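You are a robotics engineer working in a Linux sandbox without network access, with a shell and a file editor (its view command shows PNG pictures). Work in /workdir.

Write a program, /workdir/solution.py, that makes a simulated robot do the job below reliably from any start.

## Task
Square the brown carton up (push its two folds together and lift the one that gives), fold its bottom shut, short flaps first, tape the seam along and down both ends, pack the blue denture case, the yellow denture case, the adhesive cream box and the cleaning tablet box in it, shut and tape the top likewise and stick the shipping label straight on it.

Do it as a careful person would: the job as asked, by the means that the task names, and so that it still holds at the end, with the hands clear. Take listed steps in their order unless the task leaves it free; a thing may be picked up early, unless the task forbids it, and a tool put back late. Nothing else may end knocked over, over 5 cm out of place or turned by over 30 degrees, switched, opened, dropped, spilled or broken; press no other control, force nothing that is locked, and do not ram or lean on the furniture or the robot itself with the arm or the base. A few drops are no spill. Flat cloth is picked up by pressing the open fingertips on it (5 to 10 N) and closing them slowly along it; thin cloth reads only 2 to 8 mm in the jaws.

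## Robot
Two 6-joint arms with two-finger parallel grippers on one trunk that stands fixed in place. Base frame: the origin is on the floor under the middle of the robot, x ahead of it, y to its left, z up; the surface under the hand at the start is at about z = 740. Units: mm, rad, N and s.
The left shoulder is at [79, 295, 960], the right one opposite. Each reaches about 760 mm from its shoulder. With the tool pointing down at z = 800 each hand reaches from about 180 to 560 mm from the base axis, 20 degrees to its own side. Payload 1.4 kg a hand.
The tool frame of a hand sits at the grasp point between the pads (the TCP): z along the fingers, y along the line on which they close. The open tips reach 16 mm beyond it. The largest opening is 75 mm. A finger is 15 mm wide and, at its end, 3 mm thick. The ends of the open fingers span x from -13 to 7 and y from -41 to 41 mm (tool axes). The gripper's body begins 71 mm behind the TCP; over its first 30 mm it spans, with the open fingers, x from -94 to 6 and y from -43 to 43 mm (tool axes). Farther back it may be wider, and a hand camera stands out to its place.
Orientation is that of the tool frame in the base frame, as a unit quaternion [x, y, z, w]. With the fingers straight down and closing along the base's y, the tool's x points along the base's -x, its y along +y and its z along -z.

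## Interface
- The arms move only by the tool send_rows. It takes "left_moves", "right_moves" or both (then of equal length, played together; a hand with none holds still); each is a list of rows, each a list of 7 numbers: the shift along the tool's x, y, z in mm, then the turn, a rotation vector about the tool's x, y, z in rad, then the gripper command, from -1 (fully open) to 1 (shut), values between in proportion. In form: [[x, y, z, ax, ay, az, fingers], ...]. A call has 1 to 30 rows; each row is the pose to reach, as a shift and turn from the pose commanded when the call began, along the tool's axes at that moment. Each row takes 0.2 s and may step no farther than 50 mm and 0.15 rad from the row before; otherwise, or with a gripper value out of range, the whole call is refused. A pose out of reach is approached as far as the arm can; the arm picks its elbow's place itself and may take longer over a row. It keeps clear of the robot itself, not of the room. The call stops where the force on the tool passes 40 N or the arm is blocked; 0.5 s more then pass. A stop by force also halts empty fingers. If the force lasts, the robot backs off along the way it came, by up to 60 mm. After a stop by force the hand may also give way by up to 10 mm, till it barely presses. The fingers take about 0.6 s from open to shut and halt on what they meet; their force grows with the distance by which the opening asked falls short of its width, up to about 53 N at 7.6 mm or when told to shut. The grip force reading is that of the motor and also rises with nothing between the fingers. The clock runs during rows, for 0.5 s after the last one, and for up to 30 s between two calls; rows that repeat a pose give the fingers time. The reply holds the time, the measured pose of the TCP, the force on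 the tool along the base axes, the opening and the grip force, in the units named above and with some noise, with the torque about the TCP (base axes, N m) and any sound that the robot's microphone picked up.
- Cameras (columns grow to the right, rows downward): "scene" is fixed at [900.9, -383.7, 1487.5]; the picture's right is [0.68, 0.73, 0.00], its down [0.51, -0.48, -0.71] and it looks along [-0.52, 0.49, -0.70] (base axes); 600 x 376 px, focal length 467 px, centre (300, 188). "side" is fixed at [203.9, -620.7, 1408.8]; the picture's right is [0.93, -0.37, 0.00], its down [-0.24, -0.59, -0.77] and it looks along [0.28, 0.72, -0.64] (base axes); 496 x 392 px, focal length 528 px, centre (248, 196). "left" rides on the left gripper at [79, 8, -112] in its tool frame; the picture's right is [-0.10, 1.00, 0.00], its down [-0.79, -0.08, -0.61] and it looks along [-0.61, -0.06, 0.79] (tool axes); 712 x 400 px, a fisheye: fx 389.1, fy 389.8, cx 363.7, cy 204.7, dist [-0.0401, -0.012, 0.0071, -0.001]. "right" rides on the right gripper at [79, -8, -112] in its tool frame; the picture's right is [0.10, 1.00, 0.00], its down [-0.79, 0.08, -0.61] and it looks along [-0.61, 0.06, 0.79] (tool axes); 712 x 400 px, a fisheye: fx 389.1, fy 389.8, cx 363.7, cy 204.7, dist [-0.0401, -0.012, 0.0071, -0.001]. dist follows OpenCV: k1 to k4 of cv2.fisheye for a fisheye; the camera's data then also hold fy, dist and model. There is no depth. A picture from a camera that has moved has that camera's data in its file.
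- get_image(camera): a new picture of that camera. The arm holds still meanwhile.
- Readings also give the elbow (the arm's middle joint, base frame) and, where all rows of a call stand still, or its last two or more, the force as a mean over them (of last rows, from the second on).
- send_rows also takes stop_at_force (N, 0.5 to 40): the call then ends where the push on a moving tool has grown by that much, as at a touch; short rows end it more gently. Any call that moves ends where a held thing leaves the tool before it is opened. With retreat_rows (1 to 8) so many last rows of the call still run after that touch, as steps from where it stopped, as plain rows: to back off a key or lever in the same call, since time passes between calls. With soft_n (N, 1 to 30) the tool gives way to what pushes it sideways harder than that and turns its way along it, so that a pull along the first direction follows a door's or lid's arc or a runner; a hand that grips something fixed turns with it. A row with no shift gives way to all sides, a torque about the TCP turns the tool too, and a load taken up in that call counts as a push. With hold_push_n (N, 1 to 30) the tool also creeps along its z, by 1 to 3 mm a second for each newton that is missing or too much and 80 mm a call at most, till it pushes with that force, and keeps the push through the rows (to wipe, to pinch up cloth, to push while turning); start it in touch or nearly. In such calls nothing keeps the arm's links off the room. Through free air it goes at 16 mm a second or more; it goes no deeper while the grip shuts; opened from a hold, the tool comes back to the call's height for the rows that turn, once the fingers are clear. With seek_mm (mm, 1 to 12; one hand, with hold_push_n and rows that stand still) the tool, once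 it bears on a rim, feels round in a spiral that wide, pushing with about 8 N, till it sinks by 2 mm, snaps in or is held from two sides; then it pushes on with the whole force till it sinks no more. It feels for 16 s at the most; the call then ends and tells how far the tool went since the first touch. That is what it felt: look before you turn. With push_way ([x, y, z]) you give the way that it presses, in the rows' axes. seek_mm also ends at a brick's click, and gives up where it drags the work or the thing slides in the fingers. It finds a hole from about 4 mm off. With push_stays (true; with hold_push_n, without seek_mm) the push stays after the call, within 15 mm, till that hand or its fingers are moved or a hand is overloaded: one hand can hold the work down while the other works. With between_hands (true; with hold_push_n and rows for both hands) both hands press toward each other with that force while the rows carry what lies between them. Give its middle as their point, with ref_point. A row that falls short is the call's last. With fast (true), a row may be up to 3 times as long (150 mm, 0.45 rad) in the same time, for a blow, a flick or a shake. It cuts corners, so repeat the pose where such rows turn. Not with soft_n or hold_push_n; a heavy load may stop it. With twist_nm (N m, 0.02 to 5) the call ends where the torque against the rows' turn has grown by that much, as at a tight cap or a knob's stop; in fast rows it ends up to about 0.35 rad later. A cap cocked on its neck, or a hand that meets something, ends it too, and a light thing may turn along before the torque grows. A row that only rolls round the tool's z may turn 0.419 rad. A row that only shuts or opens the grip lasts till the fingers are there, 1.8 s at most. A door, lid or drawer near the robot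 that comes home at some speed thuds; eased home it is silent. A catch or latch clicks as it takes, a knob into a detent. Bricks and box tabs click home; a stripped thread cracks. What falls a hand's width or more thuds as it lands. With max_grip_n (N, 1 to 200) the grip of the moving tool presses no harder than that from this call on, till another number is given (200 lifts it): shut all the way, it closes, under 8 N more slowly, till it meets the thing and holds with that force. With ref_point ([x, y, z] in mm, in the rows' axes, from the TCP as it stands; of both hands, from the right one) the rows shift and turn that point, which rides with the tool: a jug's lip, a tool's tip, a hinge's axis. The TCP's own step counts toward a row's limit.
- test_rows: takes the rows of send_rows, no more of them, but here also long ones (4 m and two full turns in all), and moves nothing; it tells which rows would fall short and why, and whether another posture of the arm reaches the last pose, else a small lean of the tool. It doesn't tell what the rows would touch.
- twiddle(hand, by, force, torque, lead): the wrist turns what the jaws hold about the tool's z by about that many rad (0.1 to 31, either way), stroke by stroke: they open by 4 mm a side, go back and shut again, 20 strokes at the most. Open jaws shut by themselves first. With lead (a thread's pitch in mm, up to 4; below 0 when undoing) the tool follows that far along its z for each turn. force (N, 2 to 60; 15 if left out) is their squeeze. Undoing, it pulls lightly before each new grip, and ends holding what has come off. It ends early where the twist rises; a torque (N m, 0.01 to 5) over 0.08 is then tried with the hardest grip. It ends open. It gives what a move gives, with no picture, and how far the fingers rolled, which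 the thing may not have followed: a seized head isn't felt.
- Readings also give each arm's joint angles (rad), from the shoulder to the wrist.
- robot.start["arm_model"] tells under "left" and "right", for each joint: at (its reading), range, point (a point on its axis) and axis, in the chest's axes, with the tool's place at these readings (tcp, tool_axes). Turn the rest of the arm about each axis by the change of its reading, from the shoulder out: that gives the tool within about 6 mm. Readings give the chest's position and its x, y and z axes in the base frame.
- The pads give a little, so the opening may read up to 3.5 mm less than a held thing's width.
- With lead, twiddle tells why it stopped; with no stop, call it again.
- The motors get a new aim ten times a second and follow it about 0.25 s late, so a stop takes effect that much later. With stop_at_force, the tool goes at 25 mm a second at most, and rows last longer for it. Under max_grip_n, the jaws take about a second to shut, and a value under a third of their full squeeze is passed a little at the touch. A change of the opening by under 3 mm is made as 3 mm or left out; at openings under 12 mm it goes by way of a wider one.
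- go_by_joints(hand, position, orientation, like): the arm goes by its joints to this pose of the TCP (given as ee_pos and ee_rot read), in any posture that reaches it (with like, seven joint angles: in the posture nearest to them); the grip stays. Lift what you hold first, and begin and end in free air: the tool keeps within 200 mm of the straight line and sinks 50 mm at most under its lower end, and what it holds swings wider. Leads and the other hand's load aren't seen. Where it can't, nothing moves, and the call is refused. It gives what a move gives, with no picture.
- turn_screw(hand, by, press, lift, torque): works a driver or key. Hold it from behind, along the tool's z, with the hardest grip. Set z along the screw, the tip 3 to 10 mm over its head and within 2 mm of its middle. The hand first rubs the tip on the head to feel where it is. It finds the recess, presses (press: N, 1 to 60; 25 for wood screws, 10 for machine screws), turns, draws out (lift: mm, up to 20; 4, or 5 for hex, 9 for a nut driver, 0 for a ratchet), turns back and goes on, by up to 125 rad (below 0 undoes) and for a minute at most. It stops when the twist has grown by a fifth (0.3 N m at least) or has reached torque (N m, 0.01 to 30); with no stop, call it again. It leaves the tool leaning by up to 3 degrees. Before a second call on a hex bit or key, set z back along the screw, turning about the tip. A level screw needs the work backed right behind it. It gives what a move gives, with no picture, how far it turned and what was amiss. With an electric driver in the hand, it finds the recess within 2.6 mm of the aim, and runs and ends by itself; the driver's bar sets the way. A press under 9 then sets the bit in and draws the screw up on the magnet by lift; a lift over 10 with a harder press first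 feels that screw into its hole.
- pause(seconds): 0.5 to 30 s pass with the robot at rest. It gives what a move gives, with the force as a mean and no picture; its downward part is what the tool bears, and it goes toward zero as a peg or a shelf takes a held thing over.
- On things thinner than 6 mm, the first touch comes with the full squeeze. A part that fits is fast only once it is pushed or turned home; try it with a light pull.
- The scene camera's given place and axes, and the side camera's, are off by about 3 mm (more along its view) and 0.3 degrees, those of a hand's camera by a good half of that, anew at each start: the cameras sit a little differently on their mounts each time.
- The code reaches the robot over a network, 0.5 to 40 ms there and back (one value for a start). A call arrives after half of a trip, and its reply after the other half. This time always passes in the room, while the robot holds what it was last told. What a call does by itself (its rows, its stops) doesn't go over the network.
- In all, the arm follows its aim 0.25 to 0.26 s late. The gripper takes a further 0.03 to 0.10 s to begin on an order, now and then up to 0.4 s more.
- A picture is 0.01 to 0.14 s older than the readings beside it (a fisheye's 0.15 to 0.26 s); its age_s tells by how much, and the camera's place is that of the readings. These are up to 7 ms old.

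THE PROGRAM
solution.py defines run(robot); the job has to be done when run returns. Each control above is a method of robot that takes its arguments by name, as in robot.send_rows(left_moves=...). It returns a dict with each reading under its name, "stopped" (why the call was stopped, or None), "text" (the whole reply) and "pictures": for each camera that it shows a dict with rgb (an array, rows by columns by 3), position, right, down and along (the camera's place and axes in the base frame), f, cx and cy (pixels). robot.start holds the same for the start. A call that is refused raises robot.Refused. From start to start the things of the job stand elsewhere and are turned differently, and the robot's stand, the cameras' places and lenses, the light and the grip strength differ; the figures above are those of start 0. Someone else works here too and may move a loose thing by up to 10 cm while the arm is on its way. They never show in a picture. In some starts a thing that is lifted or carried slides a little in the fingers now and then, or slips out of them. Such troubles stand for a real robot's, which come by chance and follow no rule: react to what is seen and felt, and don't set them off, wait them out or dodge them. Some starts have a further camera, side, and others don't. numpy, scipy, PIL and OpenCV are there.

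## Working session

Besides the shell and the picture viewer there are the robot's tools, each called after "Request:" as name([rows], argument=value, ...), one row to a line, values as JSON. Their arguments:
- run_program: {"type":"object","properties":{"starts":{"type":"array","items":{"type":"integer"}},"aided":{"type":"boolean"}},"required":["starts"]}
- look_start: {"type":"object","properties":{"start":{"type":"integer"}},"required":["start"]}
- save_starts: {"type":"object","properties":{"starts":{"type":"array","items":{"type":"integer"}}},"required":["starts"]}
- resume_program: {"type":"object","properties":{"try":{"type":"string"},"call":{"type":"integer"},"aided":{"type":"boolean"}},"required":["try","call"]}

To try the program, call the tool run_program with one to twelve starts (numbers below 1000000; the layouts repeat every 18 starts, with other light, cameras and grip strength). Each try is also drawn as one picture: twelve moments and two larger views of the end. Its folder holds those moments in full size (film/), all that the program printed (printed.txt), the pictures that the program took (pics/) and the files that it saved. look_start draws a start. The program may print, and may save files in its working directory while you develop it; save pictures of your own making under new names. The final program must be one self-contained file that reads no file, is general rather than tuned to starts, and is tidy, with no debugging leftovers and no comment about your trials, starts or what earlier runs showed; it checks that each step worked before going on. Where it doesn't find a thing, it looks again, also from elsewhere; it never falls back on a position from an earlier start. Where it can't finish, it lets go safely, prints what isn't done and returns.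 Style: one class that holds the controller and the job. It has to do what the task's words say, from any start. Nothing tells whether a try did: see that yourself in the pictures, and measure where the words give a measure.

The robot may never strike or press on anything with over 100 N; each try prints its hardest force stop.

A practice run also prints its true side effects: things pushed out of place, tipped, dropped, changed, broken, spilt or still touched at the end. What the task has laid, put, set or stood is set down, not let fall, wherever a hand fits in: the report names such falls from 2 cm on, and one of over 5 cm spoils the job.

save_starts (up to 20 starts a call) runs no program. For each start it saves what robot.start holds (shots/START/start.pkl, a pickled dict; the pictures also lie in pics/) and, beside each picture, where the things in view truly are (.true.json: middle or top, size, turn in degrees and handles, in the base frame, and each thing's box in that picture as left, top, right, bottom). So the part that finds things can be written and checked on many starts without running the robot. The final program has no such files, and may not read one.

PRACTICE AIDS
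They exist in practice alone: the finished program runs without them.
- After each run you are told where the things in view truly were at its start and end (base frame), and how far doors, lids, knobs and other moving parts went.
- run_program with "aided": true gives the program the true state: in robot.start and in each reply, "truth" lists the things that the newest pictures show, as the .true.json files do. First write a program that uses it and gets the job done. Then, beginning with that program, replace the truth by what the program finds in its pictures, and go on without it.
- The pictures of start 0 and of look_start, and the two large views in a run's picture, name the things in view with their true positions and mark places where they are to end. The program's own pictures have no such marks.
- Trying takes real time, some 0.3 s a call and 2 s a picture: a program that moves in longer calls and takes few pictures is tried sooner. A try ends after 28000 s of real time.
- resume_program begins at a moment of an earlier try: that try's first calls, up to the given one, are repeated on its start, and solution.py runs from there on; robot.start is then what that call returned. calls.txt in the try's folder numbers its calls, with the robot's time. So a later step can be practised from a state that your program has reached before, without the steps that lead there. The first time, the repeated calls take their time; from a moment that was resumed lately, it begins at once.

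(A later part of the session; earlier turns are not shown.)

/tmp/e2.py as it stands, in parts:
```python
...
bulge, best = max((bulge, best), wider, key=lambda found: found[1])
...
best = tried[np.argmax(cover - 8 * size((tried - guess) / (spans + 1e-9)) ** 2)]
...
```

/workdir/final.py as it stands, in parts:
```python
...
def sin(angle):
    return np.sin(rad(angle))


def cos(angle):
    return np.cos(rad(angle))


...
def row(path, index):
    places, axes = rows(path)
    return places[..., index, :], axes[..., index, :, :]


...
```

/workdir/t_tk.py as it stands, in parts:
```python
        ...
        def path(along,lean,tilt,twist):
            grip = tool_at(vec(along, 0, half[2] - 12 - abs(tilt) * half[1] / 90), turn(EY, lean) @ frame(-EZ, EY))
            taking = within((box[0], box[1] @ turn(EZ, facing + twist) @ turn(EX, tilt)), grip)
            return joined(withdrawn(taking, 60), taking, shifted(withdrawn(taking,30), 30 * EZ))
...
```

View /tmp/leaf.png

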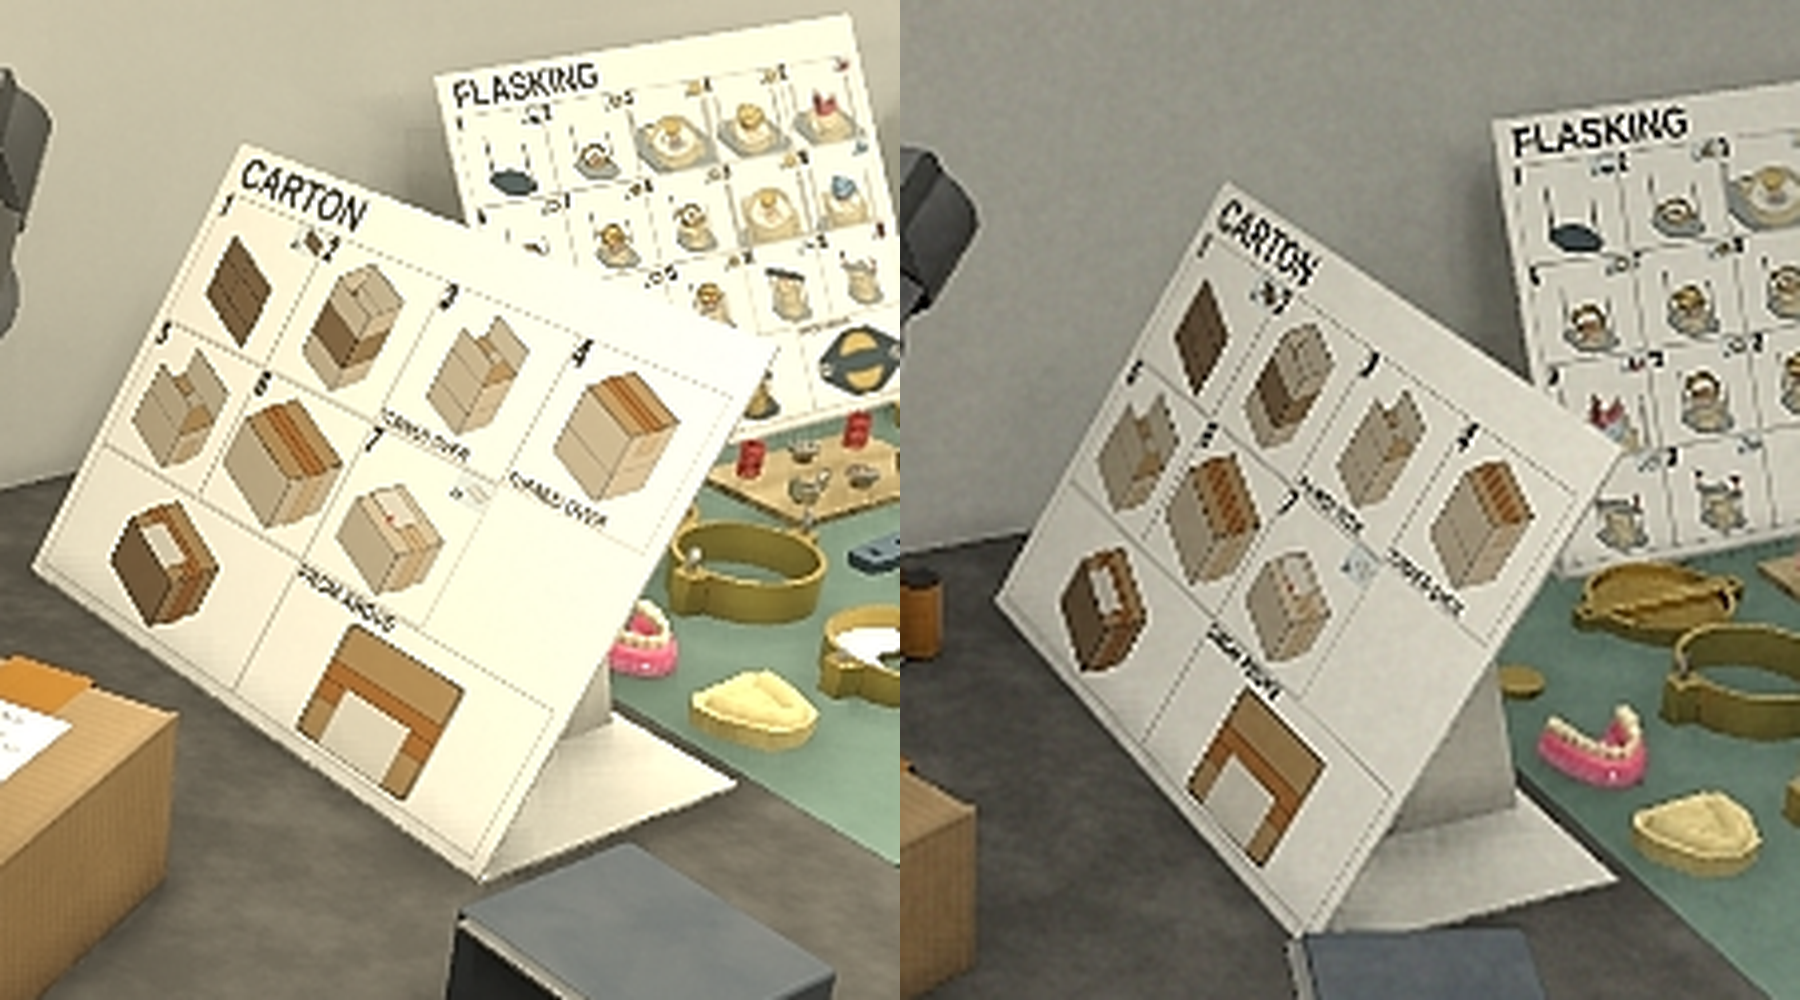

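```bash
cd /workdir && sed -n 1915,2030p solution.py
```

```text
        bounds = (300, 500), (-120, 260), (0, 45), (0, 12), *(LABEL_GRIPS if self.load else ())
        where, _ = search(score, *bounds, crowd=16 * len(bounds), rounds=14)
        return level(*where[:3], high)

    def tape(self):
        """Draws the gun up the near end, along the seam and down the far end, and tips it there to cut.
        Tells how often the tape was heard to run on each of the three."""
        def gun(*where):
            swings = np.arange(13)
            swing = np.argmax(least(self.taping_room(self.at["carton"], swings[:, None]), 10) - swings / 2)
            return self.holding("left", gun_on(self.at["carton"], *where, swing))

        def roll(part):
            self.heard, roller = "", within(self.seat["left"], (ROLLER, EYE))[0]
            for *where, along, up in SEAM[part]:
                self.press("left", self.at["carton"][1] @ vec(along, 0, up), roller)
                self.follow(12 if along or up else 25, left=gun(*where))
                self.check_gun_held()
                if self.behind("left") > 40:
                    raise RuntimeError("the tape gun doesn't go along the seam")
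            return self.heard.count("rip")

        def bring():
            for _ in range(4):
                self.travel("left", gun(*SEAM["near end"][0][:3]))
                self.settle(*HANDS, rounds=1)
                views = self.look()
                if self.check_gun(views):
                    return self.spot_carton(views[1:])
                self.lay("left", self.at["gun"])
                self.take_gun(1)
            raise RuntimeError("the tape gun droops in the jaws")

        near = top = 0
        for spare in 2, 1, 0:
            bring()
            near += roll("near end")
            reached = within(inverse(self.at["carton"]), (self.point("left", self.push["left"][1]), EYE))[0]
            shoved = np.clip(reached[0] - SEAM["near end"][-1][0], 0, 12)
            self.put_carton(within(self.at["carton"], (shoved * EX, EYE)))
            top += roll("near top")
            if top > 1 and near * ("snap" not in self.heard) >= spare:
                break
            self.relax("left")
            self.move(left=gun(vec(-40, -40, -135), vec(64, 85, 85), 85))
        else:
            raise RuntimeError("the tape doesn't stick")
        self.lift_off()
        top += roll("top")
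        self.move(right=across_seam(self.at["carton"], -15, vec(100, 14), vec(50, 25)))
        self.follow(12, right=across_seam(self.at["carton"], -15, 14, 3))
        self.press("right", -11 * EZ, HEEL)
        self.settle("right", rounds=1)
        self.spot_carton(self.look("right", *self.offset))
        far = roll("far end") + roll("cut")
        self.relax("left")
        self.move(left=gun(vec(114, 150, 150), vec(7, 7, 90), 58))
        self.lift_off()
        return vec(near, top, far)

    def close_end(self):
        """Shuts and tapes the upper end; goes over it again while tape is missing and more still sticks."""
        laid = 0
        for _ in range(3):
            self.ready_gun()
            self.shut_end()
            self.take_gun(1)
            more = self.tape()
            laid += more
            self.lay("left", self.at["gun"])
            self.seek("carton")
            if self.upper.min() > 70 and all(laid >= ((2, 10, 2) if more.any() else (1, 7, 1))):
                return self.put_carton(self.at["carton"], np.full(4, 90))
        raise RuntimeError("the tape doesn't hold")

    # Packing

    def plan_taking(self, name, room, freedom, rest, *bounds):
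        """The best way to pick a box up, with that freedom of the grip, and to do the rest. rest gives its room to
        spare, its liking and its paths. Gives the room to spare, the hand, its opening, its path, and rest's paths."""
        box, plans = within(self.at[name], HULLS[name][0]), []
        half, wide = box[2], min(75, 2 * box[2][1] + 14 + freedom[3])
        for hand, facing, flip in itertools.product(HANDS, (0, 180), (0, 180)):
            def plan(along, lean, tilt, twist, *way):
                grip = tool_at(vec(along, 0, half[2] - 12 - abs(tilt) * half[1] / 90), turn(EY, lean) @ frame(-EZ, EY))
                path = within((box[0], box[1] @ turn(EZ, facing + twist) @ turn(EX, tilt)), grip)
                path = shifted(withdrawn(path, vec(60, 14, 0, 20)), times(vec(0, 0, 0, 45), EZ))
                arm = self.spheres(hand, path, wide)
                own = least(self.gaps(arm, room, table=TABLE - 5).min(-1) - 3,
                            3 * box_gap(arm, box)[:, 1:3].min((-1, -2)) - 9, 12)
                spare, liking, *more = rest(hand, arm, grip, flip, tilt, *way)
                cost = abs(along) / 8 + abs(lean) / 20 + abs(tilt) / 4 + abs(twist) / 6
                return own + spare + liking - cost[:, 0], least(own, spare), path, *more

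            if size((box[0] - vec(60, 300 * SIDE[hand], 0))[:2]) < 760:
                rival, grips = max([-10] + [other[0] for other in plans]), [(-most, most) for most in freedom]
                way, best = search(lambda *way: plan(*way)[0], *grips, *bounds, crowd=64, rounds=16, rival=rival)
                _, (spare,), *paths = plan(*way[:, None, None])
                plans.append((best, spare, hand, wide, *((places[0], axes[0]) for places, axes in map(rows, paths))))
        if not plans:
            raise RuntimeError(f"the {name} is out of reach")
        return max(plans, key=lambda plan: plan[0])[1:]

    def setting_room(self, hand, name, grip, laid, boxes):
        """The room to spare for a box that goes along a path, and for the hand that holds it."""
        arm = self.spheres(hand, within(laid, grip), GOODS[name][1] + 8)
        return least(3 * self.gaps(arm, boxes, table=TABLE - 5).min(-1) - 3,
                     clearance(outline(laid, GOODS[name] / 2, 2), boxes) + 4, 12)

    def plan_packing(self, name):
        carton, (*slot, yaw, play), half, out = self.at["carton"], SLOTS[name], GOODS[name] / 2, np.linspace(0, 1, 6)
        boxes = self.room(name, "carton") + walls(carton)

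        def rest(hand, _arm, grip, flip, _slant, tilt, pitch, slide, *entry):
            axes = turn(EZ, yaw + flip) @ spin(vec(tilt * (1 - out / 2), pitch, 0))
```

```bash
cd /workdir && cat t_ends.py; grep -n -A22 "^SEAM" solution.py; grep -n "heard" solution.py
```

```text
"""t_ends.py RUN... : the finished carton's ends and top, rectified from the best stored views -> v/a.png"""
from lib import *
import glob, re
tiles=[]
for d in sorted(sum((glob.glob('runs/%s*'%r) for r in sys.argv[1:]),[])):
    run=d[5:]; St=states(run); V=views(run); txt=open(d+'/dbg.txt').read()
    after=int(re.findall(r'seen (\d+) carton',txt[txt.rindex('TAPED'):])[0])-4; row_=[]
    for name,pts,nrm,first in (('near',vec(-98,*np.meshgrid(np.arange(55,-55,-1.),np.arange(58,-56,-1.))),-EX,after),
                         ('top',vec(*np.meshgrid(np.arange(-105,105,1.4),np.arange(79.5,-80,-1.4)),50),EZ,V[-1]['call']-60),
                         ('far',vec(98,*np.meshgrid(np.arange(-55,55,1.),np.arange(58,-56,-1.))),EX,after)):
        best=(-9,np.zeros((*pts.shape[:2],3),np.uint8))
        for v in V:
            if v['call']<first: continue
            c=St[min(v['call']+5,max(St))]['at']['carton']; P=within(c,(pts,EYE))[0]; px=to_pixels(v,P).astype(np.float32); ray=v['pose'][0]-P.mean((0,1))
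            s=(unit(ray)@c[1]@nrm)*sample(v['clear'],px[::6,::6]).mean()**3*v['focal'][0]/size(ray)
            if s>best[0]: best=(s,cv2.remap(v['rgb'],px[...,0],px[...,1],cv2.INTER_CUBIC))
        im=best[1].astype(float); row_.append(np.uint8((im*150/np.median(im[...,0]).clip(30)).clip(0,255)))
    t=np.hstack(row_+[np.zeros((114,8,3),np.uint8)]); cv2.putText(t,run[-3:],(2,108),0,0.5,(255,255,255),2); tiles.append(np.vstack([t,t[:5]*0]))
sheet(tiles,4)
334:SEAM = {
335-    "near end": [(-135, 70, 82, 0, 0), (-122, 6, 82, 0, 0), (-111, 6, 82, 0, 0),
336-                 (-110, 6, 82, 4.5, 0), (-110, 9, 82, 4.5, 0), (-110, 42, 88, 4.5, 0)],
337-    "near top": [(-111, 42, 88, 0, 0), (-118, 48, 88, 0, 0), (-112, 73, 88, 0, 0), (-86, 73, 88, 0, 0),
338-                 (-84, 64, 88, 0, 0), (-84, 63, 88, 0, -5), (-40, 63, 85, 0, -5)],
339-    "top": [(86, 63, 42, 0, -6), (86, 64, 42, 0, 0)],
340-    "far end": [(97, 71, 40, 0, 0), (121, 64, 36, 0, 0), (121, 40, 36, 0, 0), (111, 38, 36, 0, 0),
341-                (110, 38, 36, -4.5, 0), (110, 7, 36, -4.5, 0), (110, 4, 36, -4.5, 0)],
342-    "cut": [(112, 7, 62, -4, 0)],
343-}
344-
345-
346-def stance(roll):
347-    slope, higher = STANCES[roll]
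348-    return higher * EZ, turn(EY, -slope) @ turn(EX, roll)
349-
350-
351-def roll_of(pose):
352-    """The roll about its x, to the nearest quarter turn."""
353-    return wrap(90 * round(heading(pose[1][2, [2, 1]]) / 90))
354-
355-
356-def gun_grip(facing, roll=0):
713:        self.gun_home, self.gun_fell, self.troubled, self.higher, self.heard = None, False, False, 1, ""
721:        self.heard += "".join(line for line in self.now["text"].splitlines() if line.startswith("heard"))
1922:        Tells how often the tape was heard to run on each of the three."""
1929:            self.heard, roller = "", within(self.seat["left"], (ROLLER, EYE))[0]
1936:            return self.heard.count("rip")
1957:            if top > 1 and near * ("snap" not in self.heard) >= spare:
```

```bash
cd /workdir && cat > /tmp/ends119.py <<'E'
import glob,os,json,numpy as np,cv2
def load(f):
    c=json.load(open(f[:-4]+'.json')); c['rgb']=cv2.imread(f); c['n']=int(os.path.basename(f).split('_')[0]); c['name']=os.path.basename(f)[:-4]
    c['R']=np.array([c['right'],c['down'],c['along']]); c['p']=np.array(c['position']); return c
def px(c,P):
    q=(P-c['p'])@c['R'].T; z=np.maximum(q[...,2],1); a,b=q[...,0]/z,q[...,1]/z
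    if 'dist' in c and c.get('model','').startswith('fish'):
        r=np.hypot(a,b)+1e-9; t=np.arctan(r); k=c['dist']; s=t*(1+k[0]*t**2+k[1]*t**4+k[2]*t**6+k[3]*t**8)/r; a,b=a*s,b*s
    return (c['f']*a+c['cx']).astype(np.float32),(c.get('fy',c['f'])*b+c['cy']).astype(np.float32)
def warp(c,P): return cv2.remap(c['rgb'],*px(c,P),cv2.INTER_CUBIC)
rowsI=[]
for d in sorted(glob.glob('runs/119_start*')):
    fs=sorted(glob.glob(d+'/pics/*.png'),key=lambda f:int(os.path.basename(f).split('_')[0])); V=[load(f) for f in fs[-20:]]
    X,Y=np.meshgrid(np.arange(230,560,1.),np.arange(-150,330,1.)); best=(1e9,)
    for c in V[-8:]:
        if 'scene' not in c['name'] and 'side' not in c['name']: continue
        h=cv2.cvtColor(warp(c,np.dstack([X,Y,X*0+840])),cv2.COLOR_BGR2HSV); m=np.uint8((h[...,1]<55)&(h[...,2]>175))
        for k in cv2.findContours(m,cv2.RETR_EXTERNAL,cv2.CHAIN_APPROX_SIMPLE)[0]:
            (x,y),(w,hh),a=cv2.minAreaRect(k)
            if w<hh: w,hh,a=hh,w,a+90
            e=abs(w-114)+abs(hh-76)
            if e<best[0]: best=(e,x+230,y-150,(a+90)%180-90)
    if d.endswith('409'): best=(0,425,48,26.3)
    print(d[-3:],np.round(best,1)); _,x,y,a=best; a=np.radians(a); ex=np.array([np.cos(a),np.sin(a),0]); ey=np.array([-ex[1],ex[0],0]); o=np.array([x,y,790])
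    U,W=np.meshgrid(np.arange(-70,70,1.),np.arange(70,-70,-1.)); row=[]
    for s in -1,1:
        P=o+s*98*ex+U[...,None]*ey*s+W[...,None]*np.array([0,0,1]); sc=[]
        for c in V:
            ray=c['p']-P.mean((0,1)); im=warp(c,P); h=cv2.cvtColor(im,cv2.COLOR_BGR2HSV)[25:115,20:120]
            brown=((h[...,0]>8)&(h[...,0]<28)&(h[...,1]>70)).mean(); f=s*ray@ex/np.linalg.norm(ray)
            sc.append((max(f,0)*brown**3,f,c['name'],im))
        sc.sort(key=lambda t:-t[0])
        for v,f,n,im in sc[:1]:
            im=cv2.resize(im if f>0.03 else im*0,(210,210)); cv2.putText(im,f"{d[-3:]} {'near' if s<0 else 'far'} {n} {f:.2f}",(2,12),0,0.4,(255,255,255),1); row.append(im)
    rowsI.append(np.hstack(row+[np.zeros((210,10,3),np.uint8)]))
cv2.imwrite('/tmp/ends.png',np.vstack([np.hstack(rowsI[i:i+4]) for i in (0,4,8)]))
E
python3 /tmp/ends119.py
```

```text
408 [  5.8 388.8 196.2  20.9]
409 [  0.  425.   48.   26.3]
410 [  6.2 405.5  35.8  20.4]
411 [  3.6 402.3  35.3  21.1]
412 [  4.3 391.6  42.3  28. ]
413 [  0.6 411.4 -39.9  19.7]
415 [  6.3 419.5  42.   26.6]
417 [  4.8 406.2  30.2  27. ]
418 [  2.5 447.6  23.4  19.9]
421 [  2.9 434.2   4.5  19.3]
422 [  2.8 423.6  60.9  23.3]
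423 [  7.2 430.8  32.1  17.6]
```

View /tmp/ends.png

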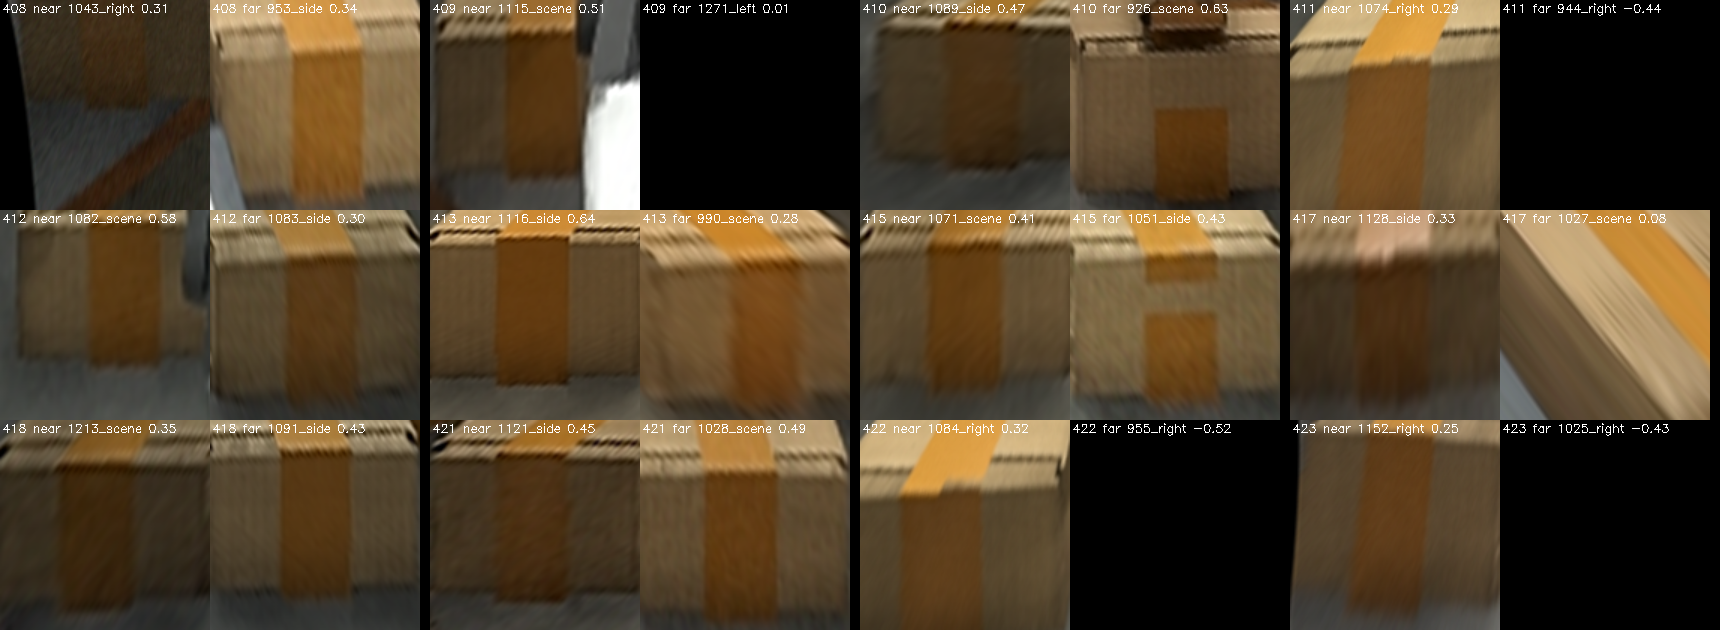

